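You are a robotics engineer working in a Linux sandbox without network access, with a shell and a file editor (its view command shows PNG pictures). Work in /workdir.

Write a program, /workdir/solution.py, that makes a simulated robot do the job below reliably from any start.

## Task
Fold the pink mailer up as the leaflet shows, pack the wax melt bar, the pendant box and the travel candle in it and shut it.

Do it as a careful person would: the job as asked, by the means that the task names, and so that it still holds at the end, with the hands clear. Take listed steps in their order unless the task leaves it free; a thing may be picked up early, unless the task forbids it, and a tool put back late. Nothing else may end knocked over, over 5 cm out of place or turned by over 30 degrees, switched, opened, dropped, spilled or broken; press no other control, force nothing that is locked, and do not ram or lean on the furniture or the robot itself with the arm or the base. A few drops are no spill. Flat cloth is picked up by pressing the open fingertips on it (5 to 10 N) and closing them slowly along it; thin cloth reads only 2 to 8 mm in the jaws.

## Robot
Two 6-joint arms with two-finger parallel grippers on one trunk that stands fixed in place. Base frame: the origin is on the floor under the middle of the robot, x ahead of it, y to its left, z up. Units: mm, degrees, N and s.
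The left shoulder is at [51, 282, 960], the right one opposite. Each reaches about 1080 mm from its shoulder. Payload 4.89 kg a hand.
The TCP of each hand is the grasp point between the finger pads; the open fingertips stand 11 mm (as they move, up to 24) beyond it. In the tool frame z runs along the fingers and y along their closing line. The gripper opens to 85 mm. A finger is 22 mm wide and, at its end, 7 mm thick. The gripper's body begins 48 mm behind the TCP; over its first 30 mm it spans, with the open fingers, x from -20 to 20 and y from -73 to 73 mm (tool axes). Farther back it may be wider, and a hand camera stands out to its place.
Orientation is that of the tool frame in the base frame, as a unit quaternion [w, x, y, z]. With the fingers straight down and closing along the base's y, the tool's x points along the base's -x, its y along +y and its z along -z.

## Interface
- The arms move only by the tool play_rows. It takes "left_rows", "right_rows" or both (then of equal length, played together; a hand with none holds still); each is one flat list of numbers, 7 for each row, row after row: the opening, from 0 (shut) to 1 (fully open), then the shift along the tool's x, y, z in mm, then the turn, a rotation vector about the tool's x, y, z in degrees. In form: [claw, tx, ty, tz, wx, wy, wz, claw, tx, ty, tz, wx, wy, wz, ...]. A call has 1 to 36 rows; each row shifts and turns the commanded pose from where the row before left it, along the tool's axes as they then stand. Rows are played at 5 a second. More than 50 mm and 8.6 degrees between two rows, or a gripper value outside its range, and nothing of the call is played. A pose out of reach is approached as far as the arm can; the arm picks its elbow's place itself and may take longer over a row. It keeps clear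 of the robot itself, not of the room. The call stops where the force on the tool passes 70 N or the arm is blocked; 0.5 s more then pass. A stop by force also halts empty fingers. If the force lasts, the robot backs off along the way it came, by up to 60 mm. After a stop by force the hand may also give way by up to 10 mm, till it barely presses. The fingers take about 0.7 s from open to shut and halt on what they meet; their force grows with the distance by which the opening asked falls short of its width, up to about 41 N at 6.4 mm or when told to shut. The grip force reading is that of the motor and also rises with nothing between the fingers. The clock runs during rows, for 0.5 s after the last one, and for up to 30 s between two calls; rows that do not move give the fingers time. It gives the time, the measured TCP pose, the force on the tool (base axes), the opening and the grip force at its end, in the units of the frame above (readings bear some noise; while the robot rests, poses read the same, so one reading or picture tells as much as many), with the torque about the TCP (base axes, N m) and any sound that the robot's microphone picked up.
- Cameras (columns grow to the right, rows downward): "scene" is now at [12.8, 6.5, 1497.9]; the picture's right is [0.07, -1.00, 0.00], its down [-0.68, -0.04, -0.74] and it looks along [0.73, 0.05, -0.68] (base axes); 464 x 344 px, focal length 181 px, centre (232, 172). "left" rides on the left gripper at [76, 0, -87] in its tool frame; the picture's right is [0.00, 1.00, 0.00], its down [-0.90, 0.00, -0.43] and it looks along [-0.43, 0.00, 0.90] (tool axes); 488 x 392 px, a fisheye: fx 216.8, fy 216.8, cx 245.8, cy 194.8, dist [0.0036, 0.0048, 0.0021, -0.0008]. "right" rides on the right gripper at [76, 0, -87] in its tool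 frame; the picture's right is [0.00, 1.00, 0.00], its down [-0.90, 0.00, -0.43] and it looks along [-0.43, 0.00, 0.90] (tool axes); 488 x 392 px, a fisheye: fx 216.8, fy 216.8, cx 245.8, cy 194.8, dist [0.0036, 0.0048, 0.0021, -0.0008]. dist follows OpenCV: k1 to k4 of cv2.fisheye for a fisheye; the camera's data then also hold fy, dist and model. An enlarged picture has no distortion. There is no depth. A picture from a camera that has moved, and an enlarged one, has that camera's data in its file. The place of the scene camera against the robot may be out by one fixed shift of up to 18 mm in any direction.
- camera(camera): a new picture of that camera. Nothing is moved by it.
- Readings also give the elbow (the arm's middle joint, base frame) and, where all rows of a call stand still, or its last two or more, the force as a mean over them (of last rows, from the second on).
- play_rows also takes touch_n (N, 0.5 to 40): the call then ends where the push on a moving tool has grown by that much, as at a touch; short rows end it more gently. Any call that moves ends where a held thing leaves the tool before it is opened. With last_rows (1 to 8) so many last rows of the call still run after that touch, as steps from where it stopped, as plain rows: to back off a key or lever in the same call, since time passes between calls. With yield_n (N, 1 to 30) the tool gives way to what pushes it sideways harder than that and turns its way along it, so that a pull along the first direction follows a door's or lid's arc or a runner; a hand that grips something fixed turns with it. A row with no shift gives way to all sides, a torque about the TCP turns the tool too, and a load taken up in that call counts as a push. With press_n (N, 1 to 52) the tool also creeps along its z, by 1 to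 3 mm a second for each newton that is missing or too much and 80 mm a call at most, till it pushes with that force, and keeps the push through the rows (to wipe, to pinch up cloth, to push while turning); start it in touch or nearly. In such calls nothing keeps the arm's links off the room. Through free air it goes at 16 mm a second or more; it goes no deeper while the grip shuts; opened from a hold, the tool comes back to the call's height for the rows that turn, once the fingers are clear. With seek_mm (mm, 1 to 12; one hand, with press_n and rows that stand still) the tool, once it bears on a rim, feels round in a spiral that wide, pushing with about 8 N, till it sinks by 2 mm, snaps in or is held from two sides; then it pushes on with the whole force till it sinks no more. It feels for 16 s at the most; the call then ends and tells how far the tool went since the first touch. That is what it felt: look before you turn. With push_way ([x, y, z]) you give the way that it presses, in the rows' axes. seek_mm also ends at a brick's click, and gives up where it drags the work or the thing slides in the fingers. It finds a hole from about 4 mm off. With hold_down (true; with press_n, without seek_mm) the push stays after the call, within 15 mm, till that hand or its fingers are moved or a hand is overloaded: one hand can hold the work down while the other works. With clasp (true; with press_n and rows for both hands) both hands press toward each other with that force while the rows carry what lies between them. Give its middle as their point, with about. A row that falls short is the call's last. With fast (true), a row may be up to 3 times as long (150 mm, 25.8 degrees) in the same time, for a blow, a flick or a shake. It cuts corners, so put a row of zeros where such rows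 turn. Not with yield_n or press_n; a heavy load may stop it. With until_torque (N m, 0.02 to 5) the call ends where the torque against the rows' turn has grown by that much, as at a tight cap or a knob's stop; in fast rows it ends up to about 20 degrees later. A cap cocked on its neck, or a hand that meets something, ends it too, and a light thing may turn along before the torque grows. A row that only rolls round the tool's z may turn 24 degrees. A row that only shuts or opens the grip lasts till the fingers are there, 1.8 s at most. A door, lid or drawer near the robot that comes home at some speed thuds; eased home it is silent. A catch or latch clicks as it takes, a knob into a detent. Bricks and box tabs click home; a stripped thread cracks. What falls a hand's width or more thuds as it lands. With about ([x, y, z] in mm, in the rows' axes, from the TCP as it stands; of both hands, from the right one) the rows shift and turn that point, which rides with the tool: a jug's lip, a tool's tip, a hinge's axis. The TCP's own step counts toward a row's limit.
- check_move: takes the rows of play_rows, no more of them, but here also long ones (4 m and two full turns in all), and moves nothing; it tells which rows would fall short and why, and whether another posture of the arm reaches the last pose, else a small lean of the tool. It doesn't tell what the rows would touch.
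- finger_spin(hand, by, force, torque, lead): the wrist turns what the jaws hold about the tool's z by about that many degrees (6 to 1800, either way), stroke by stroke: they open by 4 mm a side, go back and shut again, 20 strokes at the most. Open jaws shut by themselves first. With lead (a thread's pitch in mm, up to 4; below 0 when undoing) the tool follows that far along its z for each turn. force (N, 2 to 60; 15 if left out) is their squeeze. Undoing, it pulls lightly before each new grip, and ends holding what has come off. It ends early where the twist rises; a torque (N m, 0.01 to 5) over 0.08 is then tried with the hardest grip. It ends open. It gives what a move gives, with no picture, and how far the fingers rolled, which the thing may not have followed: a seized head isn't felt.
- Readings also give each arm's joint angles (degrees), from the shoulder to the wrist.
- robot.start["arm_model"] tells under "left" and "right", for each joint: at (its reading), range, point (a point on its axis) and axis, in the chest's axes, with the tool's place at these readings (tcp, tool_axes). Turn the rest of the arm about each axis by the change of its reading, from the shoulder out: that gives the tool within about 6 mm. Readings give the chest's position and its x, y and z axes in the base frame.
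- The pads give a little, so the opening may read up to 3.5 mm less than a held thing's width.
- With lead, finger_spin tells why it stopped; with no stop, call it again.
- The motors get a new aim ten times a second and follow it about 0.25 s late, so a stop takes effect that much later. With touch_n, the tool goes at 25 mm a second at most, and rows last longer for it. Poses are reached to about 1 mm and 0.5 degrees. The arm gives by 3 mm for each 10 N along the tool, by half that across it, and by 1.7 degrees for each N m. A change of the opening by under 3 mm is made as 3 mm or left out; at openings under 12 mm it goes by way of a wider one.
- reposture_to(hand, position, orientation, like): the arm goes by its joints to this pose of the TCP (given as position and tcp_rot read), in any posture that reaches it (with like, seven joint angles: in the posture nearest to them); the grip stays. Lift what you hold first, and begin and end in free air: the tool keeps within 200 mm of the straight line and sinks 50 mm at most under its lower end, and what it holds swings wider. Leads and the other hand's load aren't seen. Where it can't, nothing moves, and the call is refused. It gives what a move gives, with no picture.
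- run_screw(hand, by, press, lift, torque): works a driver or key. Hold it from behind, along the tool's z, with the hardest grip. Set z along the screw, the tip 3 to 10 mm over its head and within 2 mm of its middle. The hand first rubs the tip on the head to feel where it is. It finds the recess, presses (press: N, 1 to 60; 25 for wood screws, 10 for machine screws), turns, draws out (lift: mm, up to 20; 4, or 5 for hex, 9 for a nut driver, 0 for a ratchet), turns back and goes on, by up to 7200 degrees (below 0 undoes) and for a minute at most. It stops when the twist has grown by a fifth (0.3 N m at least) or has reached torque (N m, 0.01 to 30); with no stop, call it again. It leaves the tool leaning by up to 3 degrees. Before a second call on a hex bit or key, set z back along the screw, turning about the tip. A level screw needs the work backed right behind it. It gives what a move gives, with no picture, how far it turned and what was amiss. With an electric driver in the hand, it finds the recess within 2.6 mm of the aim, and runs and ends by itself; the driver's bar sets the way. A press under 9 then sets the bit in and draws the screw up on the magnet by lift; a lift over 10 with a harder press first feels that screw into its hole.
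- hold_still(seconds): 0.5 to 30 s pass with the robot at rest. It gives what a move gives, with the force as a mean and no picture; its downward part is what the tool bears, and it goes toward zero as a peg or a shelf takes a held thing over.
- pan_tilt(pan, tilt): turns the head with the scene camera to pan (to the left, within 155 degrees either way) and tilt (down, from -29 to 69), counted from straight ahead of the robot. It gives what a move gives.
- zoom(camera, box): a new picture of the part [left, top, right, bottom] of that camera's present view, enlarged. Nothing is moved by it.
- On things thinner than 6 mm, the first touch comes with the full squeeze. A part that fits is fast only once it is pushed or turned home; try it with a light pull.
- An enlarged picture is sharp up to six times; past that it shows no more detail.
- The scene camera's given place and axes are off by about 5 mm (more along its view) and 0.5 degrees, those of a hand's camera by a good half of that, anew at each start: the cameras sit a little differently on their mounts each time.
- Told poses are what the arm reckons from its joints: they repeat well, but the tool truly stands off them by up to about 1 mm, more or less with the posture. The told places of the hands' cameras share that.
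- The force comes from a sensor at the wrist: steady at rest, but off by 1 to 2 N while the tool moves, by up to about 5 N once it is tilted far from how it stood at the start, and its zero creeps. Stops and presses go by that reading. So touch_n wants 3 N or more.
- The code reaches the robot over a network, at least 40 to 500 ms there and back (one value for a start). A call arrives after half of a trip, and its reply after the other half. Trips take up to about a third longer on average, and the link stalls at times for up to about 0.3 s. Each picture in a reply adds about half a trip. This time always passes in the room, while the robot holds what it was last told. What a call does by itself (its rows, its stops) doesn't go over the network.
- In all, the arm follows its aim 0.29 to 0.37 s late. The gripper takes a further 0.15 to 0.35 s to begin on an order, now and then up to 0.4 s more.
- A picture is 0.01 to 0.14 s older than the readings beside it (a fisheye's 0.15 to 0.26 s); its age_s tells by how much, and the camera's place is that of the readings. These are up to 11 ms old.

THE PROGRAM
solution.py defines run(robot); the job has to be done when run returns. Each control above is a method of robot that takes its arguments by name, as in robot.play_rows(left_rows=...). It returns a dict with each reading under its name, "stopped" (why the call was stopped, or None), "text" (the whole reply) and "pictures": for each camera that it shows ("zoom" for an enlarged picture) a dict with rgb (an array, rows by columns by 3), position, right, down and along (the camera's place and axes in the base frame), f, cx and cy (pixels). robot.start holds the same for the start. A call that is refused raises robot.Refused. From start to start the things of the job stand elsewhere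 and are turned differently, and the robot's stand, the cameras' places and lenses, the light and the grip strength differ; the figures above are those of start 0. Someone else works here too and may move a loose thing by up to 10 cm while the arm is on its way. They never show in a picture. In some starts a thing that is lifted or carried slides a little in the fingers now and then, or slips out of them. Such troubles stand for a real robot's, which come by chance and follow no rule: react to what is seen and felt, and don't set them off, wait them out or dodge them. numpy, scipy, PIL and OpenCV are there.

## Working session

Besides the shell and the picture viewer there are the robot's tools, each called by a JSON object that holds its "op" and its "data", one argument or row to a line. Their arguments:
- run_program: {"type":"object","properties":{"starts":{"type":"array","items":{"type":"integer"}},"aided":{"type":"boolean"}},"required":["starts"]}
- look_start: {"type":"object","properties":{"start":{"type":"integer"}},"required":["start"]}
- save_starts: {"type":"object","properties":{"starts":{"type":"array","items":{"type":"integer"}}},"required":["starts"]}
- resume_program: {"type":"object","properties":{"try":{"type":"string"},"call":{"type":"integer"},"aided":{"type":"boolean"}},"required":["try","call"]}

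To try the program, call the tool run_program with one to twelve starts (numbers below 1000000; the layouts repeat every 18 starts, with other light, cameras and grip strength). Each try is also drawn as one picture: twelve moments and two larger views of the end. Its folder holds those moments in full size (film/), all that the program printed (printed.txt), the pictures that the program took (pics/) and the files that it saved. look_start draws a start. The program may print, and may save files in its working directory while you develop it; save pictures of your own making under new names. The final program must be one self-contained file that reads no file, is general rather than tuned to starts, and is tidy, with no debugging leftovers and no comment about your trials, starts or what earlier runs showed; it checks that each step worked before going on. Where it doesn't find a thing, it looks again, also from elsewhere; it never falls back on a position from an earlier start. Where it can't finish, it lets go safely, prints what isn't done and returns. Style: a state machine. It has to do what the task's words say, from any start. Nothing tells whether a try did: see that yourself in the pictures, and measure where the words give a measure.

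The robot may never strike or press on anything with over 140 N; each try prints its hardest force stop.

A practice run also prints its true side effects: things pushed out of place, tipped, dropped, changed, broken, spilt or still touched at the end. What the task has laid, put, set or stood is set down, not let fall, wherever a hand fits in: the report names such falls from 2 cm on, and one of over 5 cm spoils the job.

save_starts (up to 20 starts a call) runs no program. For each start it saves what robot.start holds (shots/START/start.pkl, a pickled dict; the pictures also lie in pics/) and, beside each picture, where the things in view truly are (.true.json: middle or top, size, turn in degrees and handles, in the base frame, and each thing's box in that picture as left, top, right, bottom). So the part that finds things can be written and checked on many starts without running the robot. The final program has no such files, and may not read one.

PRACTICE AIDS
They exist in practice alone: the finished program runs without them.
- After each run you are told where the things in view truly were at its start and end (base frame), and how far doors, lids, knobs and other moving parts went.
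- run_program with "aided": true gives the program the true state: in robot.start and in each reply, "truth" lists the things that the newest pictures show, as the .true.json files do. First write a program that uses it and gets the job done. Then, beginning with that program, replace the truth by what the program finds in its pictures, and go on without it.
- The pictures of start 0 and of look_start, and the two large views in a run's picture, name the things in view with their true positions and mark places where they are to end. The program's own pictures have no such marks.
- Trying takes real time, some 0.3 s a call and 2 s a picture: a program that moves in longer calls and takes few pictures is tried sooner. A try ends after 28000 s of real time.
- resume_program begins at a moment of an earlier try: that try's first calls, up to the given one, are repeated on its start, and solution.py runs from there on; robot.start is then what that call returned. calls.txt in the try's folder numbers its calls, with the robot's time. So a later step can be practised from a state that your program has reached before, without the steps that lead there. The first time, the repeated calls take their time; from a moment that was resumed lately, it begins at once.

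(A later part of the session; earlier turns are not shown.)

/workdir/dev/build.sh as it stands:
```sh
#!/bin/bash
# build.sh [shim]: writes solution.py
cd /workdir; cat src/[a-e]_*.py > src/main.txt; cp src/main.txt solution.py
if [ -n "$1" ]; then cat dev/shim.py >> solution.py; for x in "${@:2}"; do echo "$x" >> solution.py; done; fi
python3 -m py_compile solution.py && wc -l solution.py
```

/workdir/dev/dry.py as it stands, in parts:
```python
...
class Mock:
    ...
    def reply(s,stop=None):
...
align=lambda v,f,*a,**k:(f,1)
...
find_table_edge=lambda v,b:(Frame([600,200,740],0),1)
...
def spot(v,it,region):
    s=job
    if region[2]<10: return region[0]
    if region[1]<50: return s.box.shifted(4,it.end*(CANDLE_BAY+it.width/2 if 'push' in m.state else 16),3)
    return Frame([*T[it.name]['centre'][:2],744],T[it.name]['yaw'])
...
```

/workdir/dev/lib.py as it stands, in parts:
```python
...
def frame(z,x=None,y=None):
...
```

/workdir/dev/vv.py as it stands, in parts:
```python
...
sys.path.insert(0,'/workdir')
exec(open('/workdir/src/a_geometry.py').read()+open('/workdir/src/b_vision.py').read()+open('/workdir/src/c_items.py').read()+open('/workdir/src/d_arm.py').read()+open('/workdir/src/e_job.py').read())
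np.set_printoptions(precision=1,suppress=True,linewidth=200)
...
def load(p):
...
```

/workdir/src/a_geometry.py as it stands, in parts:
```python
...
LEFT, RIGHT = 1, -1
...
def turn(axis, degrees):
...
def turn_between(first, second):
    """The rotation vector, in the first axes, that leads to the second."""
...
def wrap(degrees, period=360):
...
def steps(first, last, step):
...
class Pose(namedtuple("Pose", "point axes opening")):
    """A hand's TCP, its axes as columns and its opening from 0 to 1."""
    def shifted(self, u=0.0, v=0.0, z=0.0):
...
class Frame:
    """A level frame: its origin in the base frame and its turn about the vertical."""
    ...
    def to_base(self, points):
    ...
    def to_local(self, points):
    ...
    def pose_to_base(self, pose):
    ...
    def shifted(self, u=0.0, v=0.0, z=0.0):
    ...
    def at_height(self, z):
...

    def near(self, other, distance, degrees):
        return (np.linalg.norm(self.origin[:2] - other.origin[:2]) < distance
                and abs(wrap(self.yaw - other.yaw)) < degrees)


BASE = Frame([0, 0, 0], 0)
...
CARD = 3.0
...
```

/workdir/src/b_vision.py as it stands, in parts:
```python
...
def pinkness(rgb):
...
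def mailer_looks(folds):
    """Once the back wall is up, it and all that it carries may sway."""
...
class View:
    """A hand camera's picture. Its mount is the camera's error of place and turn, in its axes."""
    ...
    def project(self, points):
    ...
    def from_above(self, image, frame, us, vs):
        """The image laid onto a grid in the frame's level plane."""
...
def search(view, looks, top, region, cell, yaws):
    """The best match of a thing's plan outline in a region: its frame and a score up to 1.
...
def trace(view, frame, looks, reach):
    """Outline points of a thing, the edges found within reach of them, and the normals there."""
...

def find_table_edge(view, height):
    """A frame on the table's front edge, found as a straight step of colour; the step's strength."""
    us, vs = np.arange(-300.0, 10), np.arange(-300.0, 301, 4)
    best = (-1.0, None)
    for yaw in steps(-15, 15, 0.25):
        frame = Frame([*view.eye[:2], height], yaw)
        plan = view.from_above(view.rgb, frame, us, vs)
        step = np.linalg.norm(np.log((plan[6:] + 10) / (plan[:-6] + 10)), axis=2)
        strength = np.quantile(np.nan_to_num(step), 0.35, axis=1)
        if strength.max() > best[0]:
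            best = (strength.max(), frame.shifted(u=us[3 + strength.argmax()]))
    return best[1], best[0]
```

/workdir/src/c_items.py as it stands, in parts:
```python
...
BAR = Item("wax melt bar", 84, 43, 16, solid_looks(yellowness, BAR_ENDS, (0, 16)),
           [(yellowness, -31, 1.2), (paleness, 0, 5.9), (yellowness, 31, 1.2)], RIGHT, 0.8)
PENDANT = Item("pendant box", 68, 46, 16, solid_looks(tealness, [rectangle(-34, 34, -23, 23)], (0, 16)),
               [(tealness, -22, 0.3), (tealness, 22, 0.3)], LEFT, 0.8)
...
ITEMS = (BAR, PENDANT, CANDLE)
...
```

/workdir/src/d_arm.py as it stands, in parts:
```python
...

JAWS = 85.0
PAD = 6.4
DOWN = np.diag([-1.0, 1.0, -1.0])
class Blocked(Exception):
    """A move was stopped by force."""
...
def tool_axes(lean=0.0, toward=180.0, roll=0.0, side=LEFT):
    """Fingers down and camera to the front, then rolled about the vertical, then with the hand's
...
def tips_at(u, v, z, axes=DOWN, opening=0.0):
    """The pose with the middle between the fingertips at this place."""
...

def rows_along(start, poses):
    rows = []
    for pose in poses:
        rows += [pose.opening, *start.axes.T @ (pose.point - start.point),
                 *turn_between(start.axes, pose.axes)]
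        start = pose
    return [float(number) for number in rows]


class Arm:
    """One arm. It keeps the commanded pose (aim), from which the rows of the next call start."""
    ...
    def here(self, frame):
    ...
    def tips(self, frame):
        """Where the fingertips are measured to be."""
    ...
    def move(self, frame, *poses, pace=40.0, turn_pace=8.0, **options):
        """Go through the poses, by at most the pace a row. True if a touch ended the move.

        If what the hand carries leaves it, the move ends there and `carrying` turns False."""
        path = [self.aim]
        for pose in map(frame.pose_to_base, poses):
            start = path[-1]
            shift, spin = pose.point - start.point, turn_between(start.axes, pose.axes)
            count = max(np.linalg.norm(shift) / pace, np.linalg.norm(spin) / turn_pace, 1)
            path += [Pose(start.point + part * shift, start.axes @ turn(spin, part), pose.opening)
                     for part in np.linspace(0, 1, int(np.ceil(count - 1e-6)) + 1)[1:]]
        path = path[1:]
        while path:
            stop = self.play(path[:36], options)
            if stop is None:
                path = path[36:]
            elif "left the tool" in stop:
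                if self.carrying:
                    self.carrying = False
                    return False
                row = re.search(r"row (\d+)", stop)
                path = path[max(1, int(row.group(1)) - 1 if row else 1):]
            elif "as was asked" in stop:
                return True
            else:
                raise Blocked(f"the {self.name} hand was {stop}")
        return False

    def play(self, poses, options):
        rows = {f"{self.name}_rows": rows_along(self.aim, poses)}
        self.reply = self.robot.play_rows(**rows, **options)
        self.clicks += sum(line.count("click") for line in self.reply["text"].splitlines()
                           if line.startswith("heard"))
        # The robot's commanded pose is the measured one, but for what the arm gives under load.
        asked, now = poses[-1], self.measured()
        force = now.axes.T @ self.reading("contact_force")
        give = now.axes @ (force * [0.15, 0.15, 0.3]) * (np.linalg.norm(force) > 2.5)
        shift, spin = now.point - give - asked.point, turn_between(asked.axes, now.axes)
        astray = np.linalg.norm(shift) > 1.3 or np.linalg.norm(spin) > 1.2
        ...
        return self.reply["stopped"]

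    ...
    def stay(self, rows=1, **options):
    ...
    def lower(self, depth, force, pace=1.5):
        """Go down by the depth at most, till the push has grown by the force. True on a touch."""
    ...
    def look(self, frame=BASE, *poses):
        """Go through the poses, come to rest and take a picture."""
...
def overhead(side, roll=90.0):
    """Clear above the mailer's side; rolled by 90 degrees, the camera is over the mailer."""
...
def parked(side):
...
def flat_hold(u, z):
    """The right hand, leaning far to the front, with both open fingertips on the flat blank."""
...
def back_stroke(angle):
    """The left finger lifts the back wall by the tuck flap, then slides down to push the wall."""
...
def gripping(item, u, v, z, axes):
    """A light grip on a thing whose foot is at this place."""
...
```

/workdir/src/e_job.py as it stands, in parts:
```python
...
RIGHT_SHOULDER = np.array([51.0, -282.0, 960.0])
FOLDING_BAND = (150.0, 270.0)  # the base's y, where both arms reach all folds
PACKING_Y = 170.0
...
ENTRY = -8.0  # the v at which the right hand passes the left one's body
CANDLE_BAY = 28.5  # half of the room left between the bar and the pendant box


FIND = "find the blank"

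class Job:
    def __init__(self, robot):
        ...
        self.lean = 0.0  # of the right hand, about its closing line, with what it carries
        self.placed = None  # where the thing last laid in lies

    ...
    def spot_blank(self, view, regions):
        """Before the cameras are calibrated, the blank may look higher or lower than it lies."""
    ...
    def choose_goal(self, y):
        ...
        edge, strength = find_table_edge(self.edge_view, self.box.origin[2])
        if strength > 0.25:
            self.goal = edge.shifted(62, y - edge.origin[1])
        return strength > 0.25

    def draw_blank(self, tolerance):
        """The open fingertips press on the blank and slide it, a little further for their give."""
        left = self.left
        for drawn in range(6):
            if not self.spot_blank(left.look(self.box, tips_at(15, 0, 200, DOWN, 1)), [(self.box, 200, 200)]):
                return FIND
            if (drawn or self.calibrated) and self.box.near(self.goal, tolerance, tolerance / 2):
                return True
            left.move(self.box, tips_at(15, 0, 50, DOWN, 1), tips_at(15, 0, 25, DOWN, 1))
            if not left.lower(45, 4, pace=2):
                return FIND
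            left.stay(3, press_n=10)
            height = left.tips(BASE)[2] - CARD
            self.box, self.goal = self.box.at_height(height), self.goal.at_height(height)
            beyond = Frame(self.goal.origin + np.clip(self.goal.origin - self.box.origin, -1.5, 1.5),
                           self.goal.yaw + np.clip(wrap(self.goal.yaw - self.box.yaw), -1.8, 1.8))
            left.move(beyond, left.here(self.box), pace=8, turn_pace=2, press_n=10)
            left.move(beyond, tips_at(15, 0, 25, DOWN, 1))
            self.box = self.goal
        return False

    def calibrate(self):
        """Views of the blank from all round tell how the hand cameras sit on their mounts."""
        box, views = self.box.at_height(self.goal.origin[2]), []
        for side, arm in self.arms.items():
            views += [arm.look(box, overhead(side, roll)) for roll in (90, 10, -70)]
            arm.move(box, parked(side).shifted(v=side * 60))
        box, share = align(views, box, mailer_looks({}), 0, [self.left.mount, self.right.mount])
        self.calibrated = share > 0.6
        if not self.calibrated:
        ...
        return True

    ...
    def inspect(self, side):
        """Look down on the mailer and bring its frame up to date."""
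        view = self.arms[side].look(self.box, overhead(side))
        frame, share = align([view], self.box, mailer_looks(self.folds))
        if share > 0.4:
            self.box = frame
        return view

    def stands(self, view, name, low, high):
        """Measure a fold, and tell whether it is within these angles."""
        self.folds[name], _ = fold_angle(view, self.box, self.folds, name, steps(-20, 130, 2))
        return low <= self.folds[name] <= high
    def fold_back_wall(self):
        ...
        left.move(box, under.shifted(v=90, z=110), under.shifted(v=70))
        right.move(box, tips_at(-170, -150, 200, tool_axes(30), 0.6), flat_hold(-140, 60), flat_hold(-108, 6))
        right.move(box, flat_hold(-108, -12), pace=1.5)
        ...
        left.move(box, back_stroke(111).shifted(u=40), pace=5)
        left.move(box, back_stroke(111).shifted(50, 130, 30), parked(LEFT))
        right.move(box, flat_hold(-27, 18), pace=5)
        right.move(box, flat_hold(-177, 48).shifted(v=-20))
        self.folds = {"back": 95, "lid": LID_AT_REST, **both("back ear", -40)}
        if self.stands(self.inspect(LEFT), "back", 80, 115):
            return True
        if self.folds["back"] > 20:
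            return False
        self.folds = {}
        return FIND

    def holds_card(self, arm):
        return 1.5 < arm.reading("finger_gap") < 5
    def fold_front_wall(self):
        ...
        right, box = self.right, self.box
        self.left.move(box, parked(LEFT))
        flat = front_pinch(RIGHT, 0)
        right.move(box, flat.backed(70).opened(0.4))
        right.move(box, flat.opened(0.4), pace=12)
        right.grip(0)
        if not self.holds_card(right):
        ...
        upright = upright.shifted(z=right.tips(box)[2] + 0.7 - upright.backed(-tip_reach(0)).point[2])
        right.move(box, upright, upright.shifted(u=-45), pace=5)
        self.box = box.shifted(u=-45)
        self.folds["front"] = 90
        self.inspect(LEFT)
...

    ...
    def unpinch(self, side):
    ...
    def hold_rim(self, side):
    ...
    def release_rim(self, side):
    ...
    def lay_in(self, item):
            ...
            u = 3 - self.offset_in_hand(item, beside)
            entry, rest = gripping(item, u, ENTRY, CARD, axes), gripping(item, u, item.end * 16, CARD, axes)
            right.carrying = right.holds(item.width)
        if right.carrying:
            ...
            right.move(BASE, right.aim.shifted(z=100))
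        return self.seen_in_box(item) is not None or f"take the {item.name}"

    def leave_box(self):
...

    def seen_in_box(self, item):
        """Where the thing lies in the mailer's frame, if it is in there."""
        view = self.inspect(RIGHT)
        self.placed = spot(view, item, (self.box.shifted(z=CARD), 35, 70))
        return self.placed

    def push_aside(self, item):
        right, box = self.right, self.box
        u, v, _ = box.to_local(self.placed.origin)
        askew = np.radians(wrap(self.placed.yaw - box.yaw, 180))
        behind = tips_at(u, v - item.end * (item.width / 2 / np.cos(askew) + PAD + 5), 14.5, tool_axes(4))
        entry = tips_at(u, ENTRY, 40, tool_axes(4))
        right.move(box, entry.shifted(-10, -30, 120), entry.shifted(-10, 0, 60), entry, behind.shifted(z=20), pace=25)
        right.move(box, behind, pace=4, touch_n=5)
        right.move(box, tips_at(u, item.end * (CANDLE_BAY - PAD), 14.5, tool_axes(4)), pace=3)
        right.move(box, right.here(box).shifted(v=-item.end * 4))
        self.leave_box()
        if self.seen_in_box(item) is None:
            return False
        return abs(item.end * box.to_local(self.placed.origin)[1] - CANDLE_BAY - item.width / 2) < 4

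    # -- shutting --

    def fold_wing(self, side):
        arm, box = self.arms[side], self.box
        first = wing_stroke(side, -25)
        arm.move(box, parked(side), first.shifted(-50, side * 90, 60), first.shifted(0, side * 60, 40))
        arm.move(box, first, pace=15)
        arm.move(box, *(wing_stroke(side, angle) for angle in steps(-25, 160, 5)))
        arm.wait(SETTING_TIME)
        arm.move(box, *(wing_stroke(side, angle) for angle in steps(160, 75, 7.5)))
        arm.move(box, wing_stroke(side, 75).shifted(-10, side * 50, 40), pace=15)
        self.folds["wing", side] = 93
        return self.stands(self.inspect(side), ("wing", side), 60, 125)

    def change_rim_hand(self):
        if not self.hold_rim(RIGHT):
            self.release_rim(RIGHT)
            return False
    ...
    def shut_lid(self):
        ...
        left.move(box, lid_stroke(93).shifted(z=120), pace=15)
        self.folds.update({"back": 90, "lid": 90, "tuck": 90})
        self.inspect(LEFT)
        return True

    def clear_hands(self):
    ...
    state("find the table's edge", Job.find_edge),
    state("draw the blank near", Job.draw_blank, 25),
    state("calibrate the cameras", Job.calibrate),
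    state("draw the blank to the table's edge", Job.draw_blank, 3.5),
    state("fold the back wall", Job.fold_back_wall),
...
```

View /workdir/view/a.png

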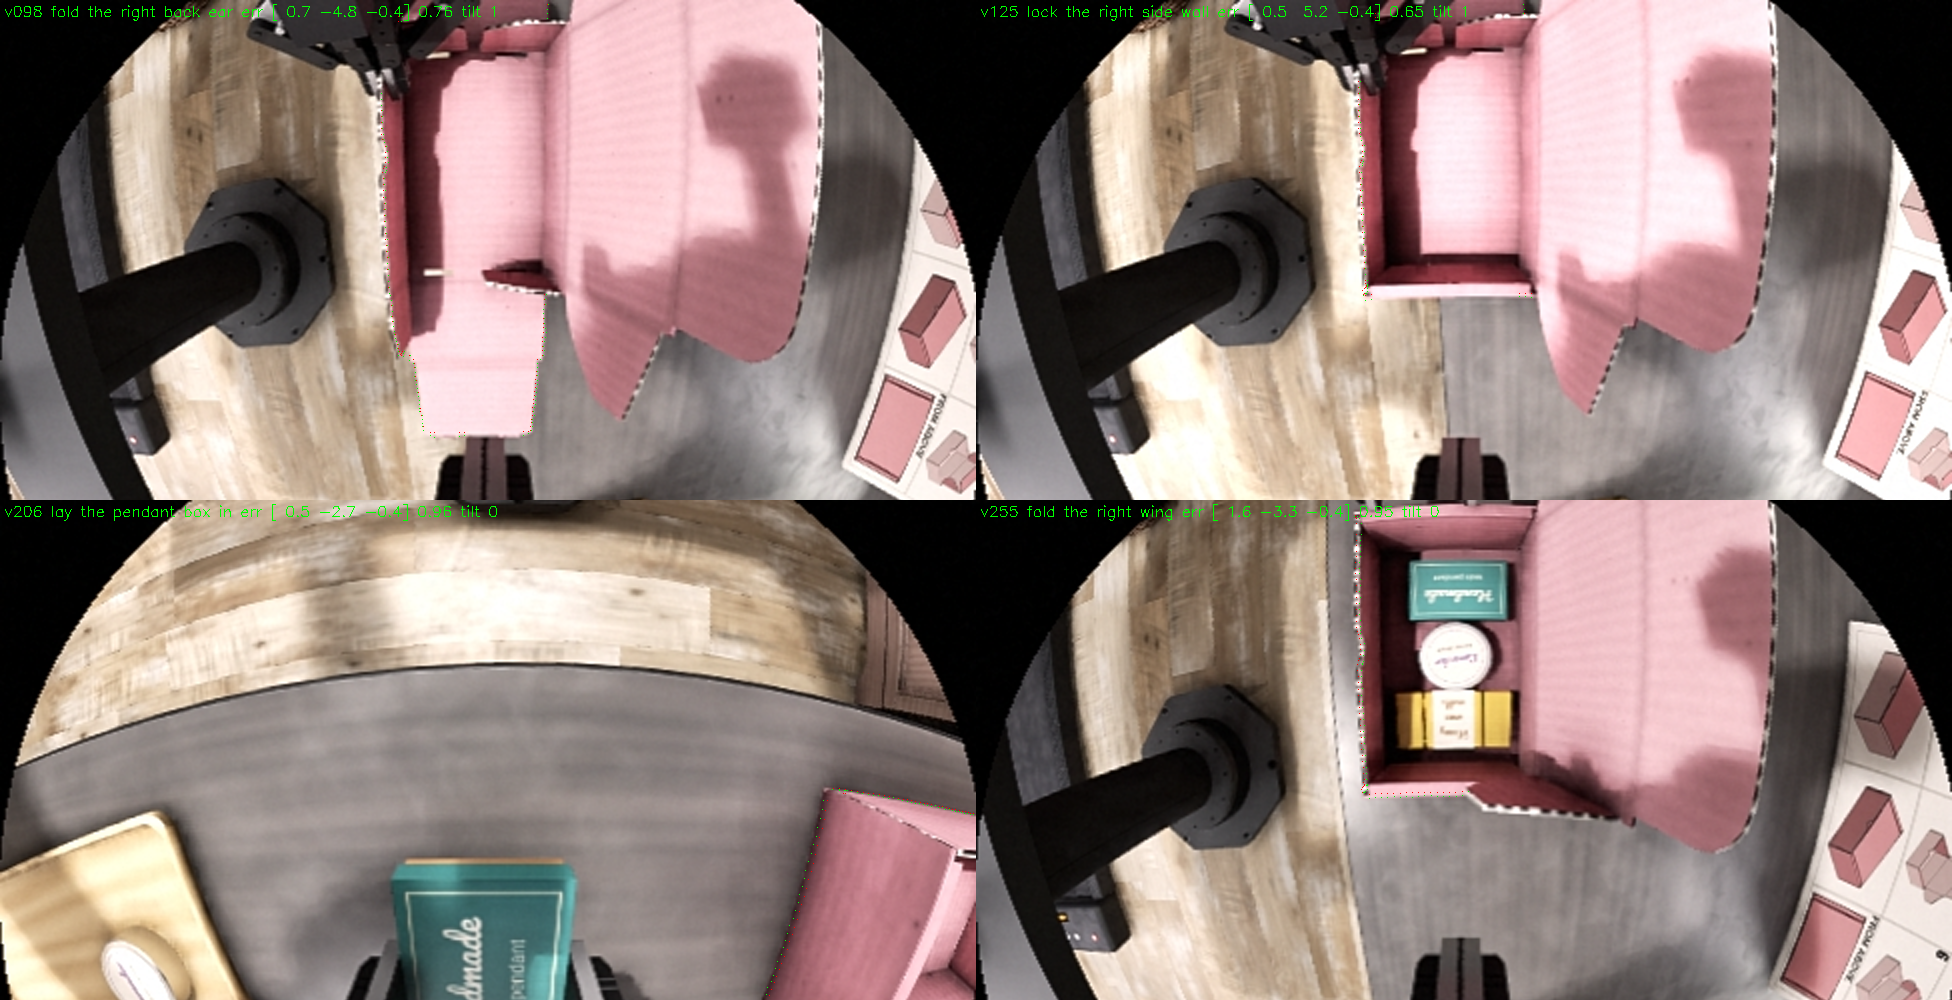

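```bash
cd /workdir; cat > /tmp/e5.py <<'E'
exec(open('/workdir/dev/vv.py').read())
def align2(views, frame, looks, gp, mounts=(), reaches=(8, 5, 3, 2, 2)):
    play = np.array([50, 50, 0, 20, gp] + [3, 3, 5, 0.3, 0.3, 0.3, 1] * len(mounts))
    amounts = np.zeros(len(play))
    def apply(values):
        for mount, own in zip(mounts, (values * play)[5:].reshape(-1, 7)): mount[:] = own
        return Frame(frame.origin + values[:3] * play[:3], frame.yaw + values[3] * play[3])
    def misses(values):
        moved = apply(values)
        return values[4] * play[4] + np.concatenate([view.mount[6]+
            np.sum((view.project(moved.to_base(points)) - edges) * normals, 1)
            for view, (points, edges, normals, _) in zip(views, traces)])
    for reach in reaches:
        traces = [trace(view, apply(amounts), looks, reach) for view in views]
        for _ in range(3):
            miss = misses(amounts)
            slope = np.column_stack([(misses(amounts + nudge) - miss) / 1e-3 for nudge in 1e-3 * np.eye(len(play))])
            weighted = slope.T / (1 + (3 * miss / reach) ** 2)
            amounts -= np.linalg.solve(weighted @ slope + np.eye(len(play)), weighted @ miss + amounts)
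    share = np.sum(np.abs(misses(amounts)) < 1.5) / max(1, sum(count for *_, count in traces))
    return apply(amounts), share, amounts[4]*gp
def proj(self, points):
    rays = (points - self.eye) @ self.axes.T
    rays = rays + self.mount[:3] + np.cross(np.radians(self.mount[3:6]), rays)
    across = np.hypot(rays[..., 0], rays[..., 1]) + 1e-9
    angle = np.arctan2(across, rays[..., 2])
    bent = angle * np.polyval([*self.lens["dist"][::-1], 1], angle ** 2)
    return (rays[..., :2] * (bent / across)[..., None] * [self.lens["f"], self.lens["fy"]] + [self.lens["cx"], self.lens["cy"]])
View.project=proj
for r in ['040_start11','040_start16','040_start17']:
    D=[load(p) for p in sorted(glob.glob(f'/workdir/runs/{r}/v*.pkl'))]
    M={'left':np.zeros(7),'right':np.zeros(7)}
    cal=[d for d in D if 'calib' in d['state']]
    for d in D: d['old']=np.r_[d['view'].mount,0]; d['view'].mount=M[d['cam']]
    f,sh,g=align2([d['view'] for d in cal],cal[0]['frame'].at_height(740),mailer_looks({}),0,[M['left'],M['right']])
    np.set_printoptions(precision=2); print(r,M,sh); np.set_printoptions(precision=1)
    for d in D:
        if not d['folds'] or 'take' in d['state'] or abs(d['frame'].to_local(d['view'].eye)[1])>60: continue
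        looks=mailer_looks(d['folds']); v=d['view']; out=[]
        for m,gp in ((d['old'],.5),(M[d['cam']],0)):
            v.mount=m; f,sh,g=align2([v],d['frame'],looks,gp); out.append(f"{d['true'].to_local(f.origin)[:2]} {wrap(f.yaw-d['true'].yaw):.1f} g{g:.1f}")
        print('  ',d['path'][-7:-4],d['cam'][0],d['state'][:24].ljust(24),*out,sep=' | ')
E
python3 /tmp/e5.py
```

```text
040_start11 {'left': array([-1.43, -2.15, -1.73, -0.  ,  0.18, -0.09,  0.27]), 'right': array([-1.54,  2.82,  0.36,  0.49, -0.2 ,  0.15,  0.68])} 0.6950381679389313
   | 056 | l | fold the back wall       | [-0.6  0.5] -0.6 g0.3 | [-0.4  0.4] -0.6 g0.0
   | 065 | l | fold the front wall      | [0.4 1.9] -0.4 g0.6 | [0.2 3.2] -0.5 g0.0
   | 074 | l | fold the left back ear   | [-1.   3.3] -0.2 g0.4 | [-1.   3.4] -0.1 g0.0
   | 083 | l | fold the left front ear  | [-1.   1.9] -0.1 g0.3 | [-0.9  2. ] -0.1 g0.0
   | 098 | r | fold the right back ear  | [ 0.7 -4.8] -0.0 g0.2 | [ 0.9 -4.3] -0.1 g0.0
   | 107 | r | fold the right front ear | [ 0.3 -3.2] -0.0 g0.1 | [ 0.7 -2.4] -0.2 g0.0
   | 125 | r | lock the right side wall | [0.5 5.2] -0.0 g-0.3 | [1.1 6.2] 0.2 g0.0
   | 149 | l | lock the left side wall  | [-0.1  1. ] -0.2 g-0.1 | [0.5 0.8] -0.2 g0.0
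   | 152 | l | set the box on the table | [0.2 1.3] -0.2 g0.3 | [0.4 1.5] -0.3 g0.0
   | 182 | r | lay the wax melt bar in  | [ 0.8 -2.9] -0.2 g-0.5 | [ 1.9 -3.2] -0.2 g0.0
   | 190 | r | push the wax melt bar as | [ 1.5 -3.7] -0.4 g-0.0 | [ 1.9 -3.4] -0.3 g0.0
   | 214 | r | lay the pendant box in   | [ 1.7 -3.6] -0.4 g0.1 | [ 2.  -3.3] -0.3 g0.0
   | 222 | r | push the pendant box asi | [ 1.3 -3.4] -0.2 g-0.2 | [ 2.  -2.5] -0.1 g0.0
   | 246 | r | lay the travel candle in | [ 1.4 -2.3] -0.4 g-0.4 | [ 2.3 -2.5] -0.3 g0.0
   | 255 | r | fold the right wing      | [ 1.6 -3.3] -0.2 g-0.4 | [ 2.5 -2.4] -0.1 g0.0
   | 270 | l | fold the left wing       | [0.2 1.5] -0.0 g0.2 | [0.4 1.7] 0.1 g0.0
   | 286 | l | shut the lid             | [0.1 1.1] -0.4 g0.1 | [0.2 1.3] -0.3 g0.0
   | 293 | l | clear the hands          | [0.2 0.7] -0.2 g0.3 | [0.2 0.8] -0.2 g0.0
   | 295 | l | clear the hands          | [0.2 0.7] -0.1 g0.3 | [0.2 0.8] -0.2 g0.0
040_start16 {'left': array([-0.44,  0.74, -5.19, -0.15,  0.23, -0.2 , -0.2 ]), 'right': array([ 3.32, -0.24, -2.06, -0.08,  0.2 , -0.02, -0.24])} 0.8487619047619047
   | 056 | l | fold the back wall       | [ 0.4 -0.5] -0.2 g-0.1 | [ 0.2 -0.4] -0.2 g0.0
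   | 065 | l | fold the front wall      | [ 0.5 -0.5] -0.3 g-0.1 | [ 0.4 -0.5] -0.3 g0.0
   | 074 | l | fold the left back ear   | [ 0.1 -0.4] -0.4 g-0.1 | [ 0.1 -0.1] -0.5 g0.0
   | 083 | l | fold the left front ear  | [-0.1 -0.6] -0.4 g-0.1 | [-0.2 -0.4] -0.4 g0.0
   | 098 | r | fold the right back ear  | [ 0.2 -0.8] 0.2 g-0.1 | [ 0.1 -1.2] 0.2 g0.0
   | 107 | r | fold the right front ear | [ 0.  -1.4] 0.2 g-0.2 | [-0.1 -1.5] 0.2 g0.0
   | 125 | r | lock the right side wall | [ 1.  -0.7] 0.4 g-0.3 | [ 1.2 -0.6] 0.4 g0.0
   | 149 | l | lock the left side wall  | [ 0.2 -0.4] 0.0 g-0.4 | [ 0.6 -0.5] 0.0 g0.0
   | 152 | l | set the box on the table | [ 0.8 -0.7] -0.5 g0.0 | [ 0.6 -0.5] -0.6 g0.0
   | 182 | r | lay the wax melt bar in  | [ 0.8 -0.2] -0.5 g-0.4 | [ 1.  -0.2] -0.5 g0.0
   | 190 | r | push the wax melt bar as | [ 0.6 -0.4] -0.5 g-0.4 | [ 0.8 -0.4] -0.5 g0.0
   | 214 | r | lay the pendant box in   | [ 1.  -0.6] -0.6 g-0.4 | [ 1.3 -0.6] -0.6 g0.0
   | 222 | r | push the pendant box asi | [ 1.  -0.5] -0.5 g-0.5 | [ 1.3 -0.5] -0.5 g0.0
   | 246 | r | lay the travel candle in | [ 1.3 -0.6] -0.5 g-0.4 | [ 1.6 -0.6] -0.5 g0.0
   | 255 | r | fold the right wing      | [ 0.5 -0.6] -0.5 g-0.3 | [ 0.6 -0.8] -0.5 g0.0
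   | 270 | l | fold the left wing       | [ 1.1 -0.7] -0.4 g-0.3 | [ 1.3 -0.8] -0.4 g0.0
   | 287 | l | shut the lid             | [ 0.4 -1.3] -0.2 g-0.5 | [ 0.8 -1.3] -0.5 g0.0
   | 294 | l | clear the hands          | [ 0.1 -1.7] -0.4 g-0.4 | [ 0.6 -1.7] -0.5 g0.0
   | 296 | l | clear the hands          | [ 0.6 -1.5] -0.6 g-0.3 | [ 1.1 -1.6] -0.7 g0.0
040_start17 {'left': array([-0.85,  0.65, -6.42, -0.42,  0.69, -0.89,  0.22]), 'right': array([-0.28, -0.59,  0.52, -0.2 ,  0.16, -0.74,  0.  ])} 0.8412457273072541
   | 056 | l | fold the back wall       | [-0.6  0.9] -1.6 g0.2 | [-0.4  0.7] -1.5 g0.0
   | 065 | l | fold the front wall      | [0.9 2.7] -1.0 g0.9 | [-0.  5.] -1.3 g0.0
   | 074 | l | fold the left back ear   | [-0.1  2.2] -0.5 g0.4 | [-0.2  2. ] -0.5 g0.0
   | 083 | l | fold the left front ear  | [0.2 1.6] -1.4 g0.5 | [-0.   2.1] -1.4 g0.0
   | 098 | r | fold the right back ear  | [-0.8 -2. ] -1.0 g0.2 | [-0.7 -2.1] -1.0 g0.0
   | 107 | r | fold the right front ear | [ 0.1 -2.8] -1.1 g0.2 | [ 0.2 -2.6] -1.1 g0.0
   | 125 | r | lock the right side wall | [ 0.1 -1.5] -0.9 g-0.0 | [ 0.4 -1.4] -0.9 g0.0
   | 149 | l | lock the left side wall  | [0.2 0.7] -1.1 g0.4 | [0.1 0.7] -1.1 g0.0
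   | 152 | l | set the box on the table | [ 0.7 -0.4] -1.5 g0.2 | [ 0.8 -0.5] -1.5 g0.0
   | 182 | r | lay the wax melt bar in  | [ 0.6 -0.3] -0.5 g0.0 | [ 0.8 -0.6] -0.5 g0.0
   | 190 | r | push the wax melt bar as | [-0.  -0.8] -0.6 g-0.0 | [ 0.3 -1. ] -0.6 g0.0
   | 214 | r | lay the pendant box in   | [0.1 0.3] -0.6 g-0.0 | [0.4 0.1] -0.6 g0.0
   | 222 | r | push the pendant box asi | [ 0.6 -0.1] -0.5 g0.0 | [ 0.9 -0.3] -0.5 g0.0
   | 246 | r | lay the travel candle in | [ 0.7 -0. ] -0.6 g-0.1 | [ 1.1 -0.2] -0.6 g0.0
   | 255 | r | fold the right wing      | [ 0.8 -0.1] -0.6 g-0.3 | [ 1.5 -0.8] -0.7 g0.0
   | 270 | l | fold the left wing       | [1.  0.1] -1.4 g-0.0 | [ 1.4 -0. ] -1.4 g0.0
   | 286 | l | shut the lid             | [ 0.1 -0.8] -0.9 g-0.3 | [ 0.2 -0.8] -0.8 g0.0
   | 293 | l | clear the hands          | [-0.3 -1.2] -0.9 g-0.2 | [-0.3 -1. ] -0.8 g0.0
   | 295 | l | clear the hands          | [-0.3 -1.2] -0.9 g-0.2 | [-0.3 -1. ] -0.7 g0.0
```

```bash
cd /workdir; cp -r src src_040; python3 - <<'E'
import re
def sub(path, old, new):
    s=open(path).read(); assert s.count(old)==1,(path,old[:60],s.count(old)); open(path,'w').write(s.replace(old,new))
V='src/b_vision.py'; A='src/d_arm.py'; J='src/e_job.py'; G='src/a_geometry.py'
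s=open(V).read(); i=s.index('def find_table_edge')
open(V,'w').write(s[:i]+'''def find_table_edge(view, height):
    """A frame on the table's front edge, found as a straight step of colour; the step's strength."""
    us, vs = np.arange(-300.0, 10), np.arange(-300.0, 301, 3)
    best = (-1.0, None)
    for yaw in steps(-15, 15, 0.25):
        frame = Frame([*view.eye[:2], height], yaw)
        plan = view.from_above(view.rgb, frame, us, vs) + 10
        bare = np.maximum(pinkness(plan[4:]), pinkness(plan[:-4])) < 0.5
        step = np.where(bare[..., None], np.log(plan[4:] / plan[:-4]).clip(-0.5, 0.5), 0)
        strength = np.linalg.norm(step.sum(1), axis=1) / np.maximum(bare.sum(1), len(vs) / 2)
        if strength.max() > best[0]:
            best = (strength.max(), frame.shifted(u=us[2 + strength.argmax()]))
    return best[1], best[0]


''')
sub(G,'''
    def near(self, other, distance, degrees):
        return (np.linalg.norm(self.origin[:2] - other.origin[:2]) < distance
                and abs(wrap(self.yaw - other.yaw)) < degrees)
''','')
sub(A,'''def rows_along(start, poses):''','''def spaced(start, poses, pace, turn_pace):
    """The way through the poses in steps of at most this shift and turn."""
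    path = []
    for pose in poses:
        shift, spin = pose.point - start.point, turn_between(start.axes, pose.axes)
        count = max(np.linalg.norm(shift) / pace, np.linalg.norm(spin) / turn_pace, 1)
        path += [Pose(start.point + part * shift, start.axes @ turn(spin, part), pose.opening)
                 for part in np.linspace(0, 1, int(np.ceil(count - 1e-6)) + 1)[1:]]
        start = pose
    return path


def rows_along(start, poses):''')
s=open(A).read(); i=s.index('        path = [self.aim]\n'); j=s.index('    def play(self')
open(A,'w').write(s[:i]+'''        path = spaced(self.aim, map(frame.pose_to_base, poses), pace, turn_pace)
        while path:
            catching_up = spaced(self.aim, path[:1], 49, 8.5)[:-1]
            stop = self.play((catching_up + path)[:MOST_ROWS], options)
            if stop and "as was asked" in stop:
                return True
            if stop and "left the tool" not in stop:
                raise Blocked(f"the {self.name} hand was {stop}")
            if stop and self.carrying:
                self.carrying = False
                break
            # Card that comes off a finger, or a row out of reach, ends the call but not the move.
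            last = re.search(r"row (\\d+)", self.reply["text"])
            played = int(last.group(1)) - bool(stop) if last else MOST_ROWS
            path = path[max(1, played - len(catching_up)):]
        return False

'''+s[j:])
sub(A,'JAWS = 85.0\n','MOST_ROWS = 36\nJAWS = 85.0\n')
sub(J,'FOLDING_BAND = (150.0, 270.0)','FOLDING_BAND = (150.0, 245.0)')
sub(J,'''        if strength > 0.25:
            self.goal = edge.shifted(62, y - edge.origin[1])
        return strength > 0.25
''','''        found = strength > 0.33
        if found:
            self.goal = edge.shifted(62, y - edge.origin[1])
        return found
''')
s=open(J).read(); i=s.index('    def draw_blank'); j=s.index('    def calibrate')
open(J,'w').write(s[:i]+'''    def draw_blank(self, tolerance):
        """The open fingertips press on the blank and slide it."""
        left = self.left
        for drawn in range(6):
            if not self.spot_blank(left.look(self.box, tips_at(15, 0, 200, DOWN, 1)), [(self.box, 200, 200)]):
                return FIND
            u, v, _ = self.goal.to_local(self.box.origin)
            askew = wrap(self.goal.yaw - self.box.yaw)
            if (drawn or self.calibrated) and max(abs(u), abs(v) / 3, 1.5 * abs(askew)) < tolerance:
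                return True
            left.move(self.box, tips_at(15, 0, 50, DOWN, 1), tips_at(15, 0, 25, DOWN, 1))
            if not left.lower(45, 4, pace=2):
                return FIND
            left.stay(3, press_n=10)
            height = left.tips(BASE)[2] - CARD
            self.box, self.goal = self.box.at_height(height), self.goal.at_height(height)
            # The blank turns only while it slides, and then lags: a short way is made longer.
            shift = self.goal.origin - self.box.origin
            detour = 30 * Y * (np.linalg.norm(shift) < 50)
            halfway = Frame(self.box.origin + shift / 2 + detour, self.box.yaw + 0.7 * askew)
            beyond = Frame(self.goal.origin + 0.04 * shift, self.box.yaw + 1.25 * askew)
            held = left.here(self.box)
            left.move(BASE, halfway.pose_to_base(held), beyond.pose_to_base(held),
                      pace=8, turn_pace=2, press_n=10)
            left.move(BASE, left.aim.shifted(z=25))
            self.box = self.goal
        return False

'''+s[j:])
sub(J,'''        """Look down on the mailer and bring its frame up to date."""
        view = self.arms[side].look(self.box, overhead(side))
        frame, share = align([view], self.box, mailer_looks(self.folds))
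        if share > 0.4:
            self.box = frame
        return view
''','''        """Look down on the mailer and bring its frame up to date.

        With the walls up, one view tells little about v: there only a clear shift counts."""
        view = self.arms[side].look(self.box, overhead(side))
        frame, share = align([view], self.box, mailer_looks(self.folds))
        aside = frame.to_local(self.box.origin)[1]
        if share > 0.4:
            self.box = frame.shifted(v=aside) if "front" in self.folds and abs(aside) < 7 else frame
        return view
''')
sub(J,'flat_hold(-140, 60), flat_hold(-108, 6))','flat_hold(-135, 55).shifted(v=-30),\n                   flat_hold(-108, 6))')
sub(J,"left.move(box, back_stroke(111).shifted(50, 130, 30), parked(LEFT))","left.move(box, tips_at(95, 180, 85, tool_axes(50, 70, -15)), parked(LEFT))")
sub(J,"flat_hold(-177, 48).shifted(v=-20))","flat_hold(-177, 48).shifted(v=-55))")
sub(J,'''        right.move(box, upright, upright.shifted(u=-45), pace=5)
        self.box = box.shifted(u=-45)
''','''        right.move(box, upright, pace=5)
        self.box = self.goal.shifted(-45, self.goal.to_local(box.origin)[1])
        right.move(self.box, upright, pace=5, turn_pace=1)
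''')
sub(J,'''        self.inspect(LEFT)
        if not self.hold_rim(LEFT):
            self.release_rim(LEFT)
            return False
        self.unpinch(RIGHT)
        self.pinching = None
        return True
''','''        left_view = self.inspect(LEFT)
        if not self.hold_rim(LEFT):
            self.release_rim(LEFT)
            return False
        self.unpinch(RIGHT)
        self.pinching = None
        box, share = align([left_view, self.inspect(RIGHT)], self.box, mailer_looks(self.folds))
        if share > 0.4:
            self.box = box
        return True
''')
sub(J,'CANDLE_BAY = 28.5  # half of the room left between the bar and the pendant box\n\n\nFIND','ROOM = 73.5  # how far to each side things may lie and leave room for the lid\'s wings\nFIND')
sub(J,"self.placed = None  # where the thing last laid in lies","self.places = {}  # of the things in the box, by name")
sub(J,'''            entry, rest = gripping(item, u, ENTRY, CARD, axes), gripping(item, u, item.end * 16, CARD, axes)
''','''            v = item.end * 16 if item.end else (self.inner_edge(BAR) + self.inner_edge(PENDANT)) / 2
            entry, rest = gripping(item, u, ENTRY, CARD, axes), gripping(item, u, v, CARD, axes)
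''')
sub(J,'''        return self.seen_in_box(item) is not None or f"take the {item.name}"''','''        return self.seen_in_box(item) or f"take the {item.name}"''')
s=open(J).read(); i=s.index('    def seen_in_box'); j=s.index('    # -- shutting')
open(J,'w').write(s[:i]+'''    def seen_in_box(self, item):
        """Note where this thing and those before it lie in the box; tell whether it is there."""
        view = self.inspect(RIGHT)
        for other in ITEMS[:ITEMS.index(item) + 1]:
            place = spot(view, other, (self.box.shifted(z=CARD), 35, 70))
            if place:
                self.places[other.name] = place
        return place is not None

    def inner_edge(self, item):
        """The v of the side that a thing in the box turns to the middle."""
        place = self.places[item.name]
        askew = np.radians(wrap(place.yaw - self.box.yaw, 180))
        return self.box.to_local(place.origin)[1] - item.end * item.width / 2 / np.cos(askew)

    def push_aside(self, item):
        right, axes = self.right, tool_axes(4)
        wanted, further = ROOM - item.width, 1.0
        for _ in range(3):
            box = self.box
            u = box.to_local(self.places[item.name].origin)[0]
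            entry = tips_at(u, ENTRY, 40, axes)
            behind = tips_at(u, self.inner_edge(item) - item.end * (PAD + 5), 14.5, axes)
            right.move(box, entry.shifted(-10, -30, 120), entry.shifted(-10, 0, 60), entry,
                       behind.shifted(z=20), pace=25)
            right.move(box, behind, pace=4, touch_n=5)
            right.move(box, tips_at(u, item.end * (wanted + further - PAD), 14.5, axes), pace=3)
            right.move(box, right.here(box).shifted(v=-item.end * 4))
            self.leave_box()
            if not self.seen_in_box(item):
                break
            short = wanted - item.end * self.inner_edge(item)
            if short < 1.5:
                return True
            further += min(short, 2.5)
        return False

'''+s[j:])
sub(J,'''        self.folds.update({"back": 90, "lid": 90, "tuck": 90})
        self.inspect(LEFT)
        return True
''','''        left.move(box, parked(LEFT))
        self.folds.update({"back": 90, "lid": 90, "tuck": 90})
        self.inspect(LEFT)
        return True
''')
sub(J,'Job.draw_blank, 25)','Job.draw_blank, 20)'); sub(J,'Job.draw_blank, 3.5)','Job.draw_blank, 4)')
E
sed -i "s/it.end\*(CANDLE_BAY+it.width\/2 if 'push' in m.state else 16)/it.end*(ROOM-it.width\/2 if 'push' in m.state or it.name not in m.state else 16)/" dev/dry.py
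dev/build.sh; cd dev; for k in 17 11; do python3 dry.py $k c 2>&1 | cut -c1-170 | head -60; done
```

```text
1278 solution.py
find the blank True 2
find the table's edge True 4
draw the blank near True 22
calibrate the cameras True 52
draw the blank to the table's edge True 55
fold the back wall True 119 
     right F -1.5 F:pad+ call 20 row 13/13 [-108.   -0.   14.]
fold the front wall True 148
fold the left back ear True 183
fold the left front ear True 214
pass the front wall to the left hand True 230
fold the right back ear True 263
fold the right front ear True 294
roll the right side wall over True 329 
     right RI 1.4 RI:back+ call 84 row 1/36 [ -36. -214.  -16.]
lock the right side wall True 347
pass the front wall to the right hand True 362
roll the left side wall over True 395 
     left LI 1.4 LI:back- call 107 row 1/36 [-36. 214. -16.]
lock the left side wall True 413
set the box on the table True 439
take the wax melt bar True 458
  lean 0.0 0
lay the wax melt bar in True 482
push the wax melt bar aside True 501
take the pendant box True 521
  lean 0.0 0
lay the pendant box in True 546
push the pendant box aside True 565
take the travel candle True 583
  lean 0.0 0
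lay the travel candle in True 607
fold the right wing True 638
pass the rim to the right hand True 653
fold the left wing True 682
fold the tuck flap True 709
shut the lid True 744 
     left T -0.0 T:pad- call 223 row 1/36 [ 79.   0. 198.]
clear the hands True 758
layout 17 time 758.4000000000002 calls 233 pics 40 wrist y [-582.  788.]
find the blank True 2
find the table's edge True 5
draw the blank near True 23
calibrate the cameras True 52
draw the blank to the table's edge True 55
fold the back wall True 119 
     right F -1.5 F:pad+ call 20 row 13/13 [-108.    0.   14.]
fold the front wall True 148
fold the left back ear True 183
fold the left front ear True 214
pass the front wall to the left hand True 230
fold the right back ear True 263
fold the right front ear True 294
roll the right side wall over True 329 
     right RI 1.4 RI:back+ call 84 row 1/36 [ -36. -214.  -16.]
lock the right side wall True 347
pass the front wall to the right hand True 362
roll the left side wall over True 396 
     left LI 1.4 LI:back- call 107 row 1/36 [-36. 214. -16.]
lock the left side wall True 413
set the box on the table True 438
take the wax melt bar True 457
  lean 0.0 0
lay the wax melt bar in True 482
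push the wax melt bar aside True 501
take the pendant box True 519
  lean 0.0 0
lay the pendant box in True 544
push the pendant box aside True 563
take the travel candle True 582
  lean 0.0 0
lay the travel candle in True 605
fold the right wing True 637
pass the rim to the right hand True 651
fold the left wing True 681
fold the tuck flap True 708
shut the lid True 743 
     left T -0.0 T:pad- call 223 row 1/36 [ 79.   0. 198.]
clear the hands True 757
layout 11 time 757.0000000000002 calls 233 pics 40 wrist y [-515.  704.]
```

```bash
cd /workdir; python3 - <<'E'
p='src/d_arm.py'; s=open(p).read(); s=s.replace('re.search(r"row (\\d+)", self.reply["text"])','re.search(r"(?:stopped in|arm can:) row (\\d+)", self.reply["text"])'); open(p,'w').write(s)
E
grep -n "arm can" src/d_arm.py
dev/build.sh shim
```

```text
108:            last = re.search(r"(?:stopped in|arm can:) row (\d+)", self.reply["text"])
1357 solution.py
```

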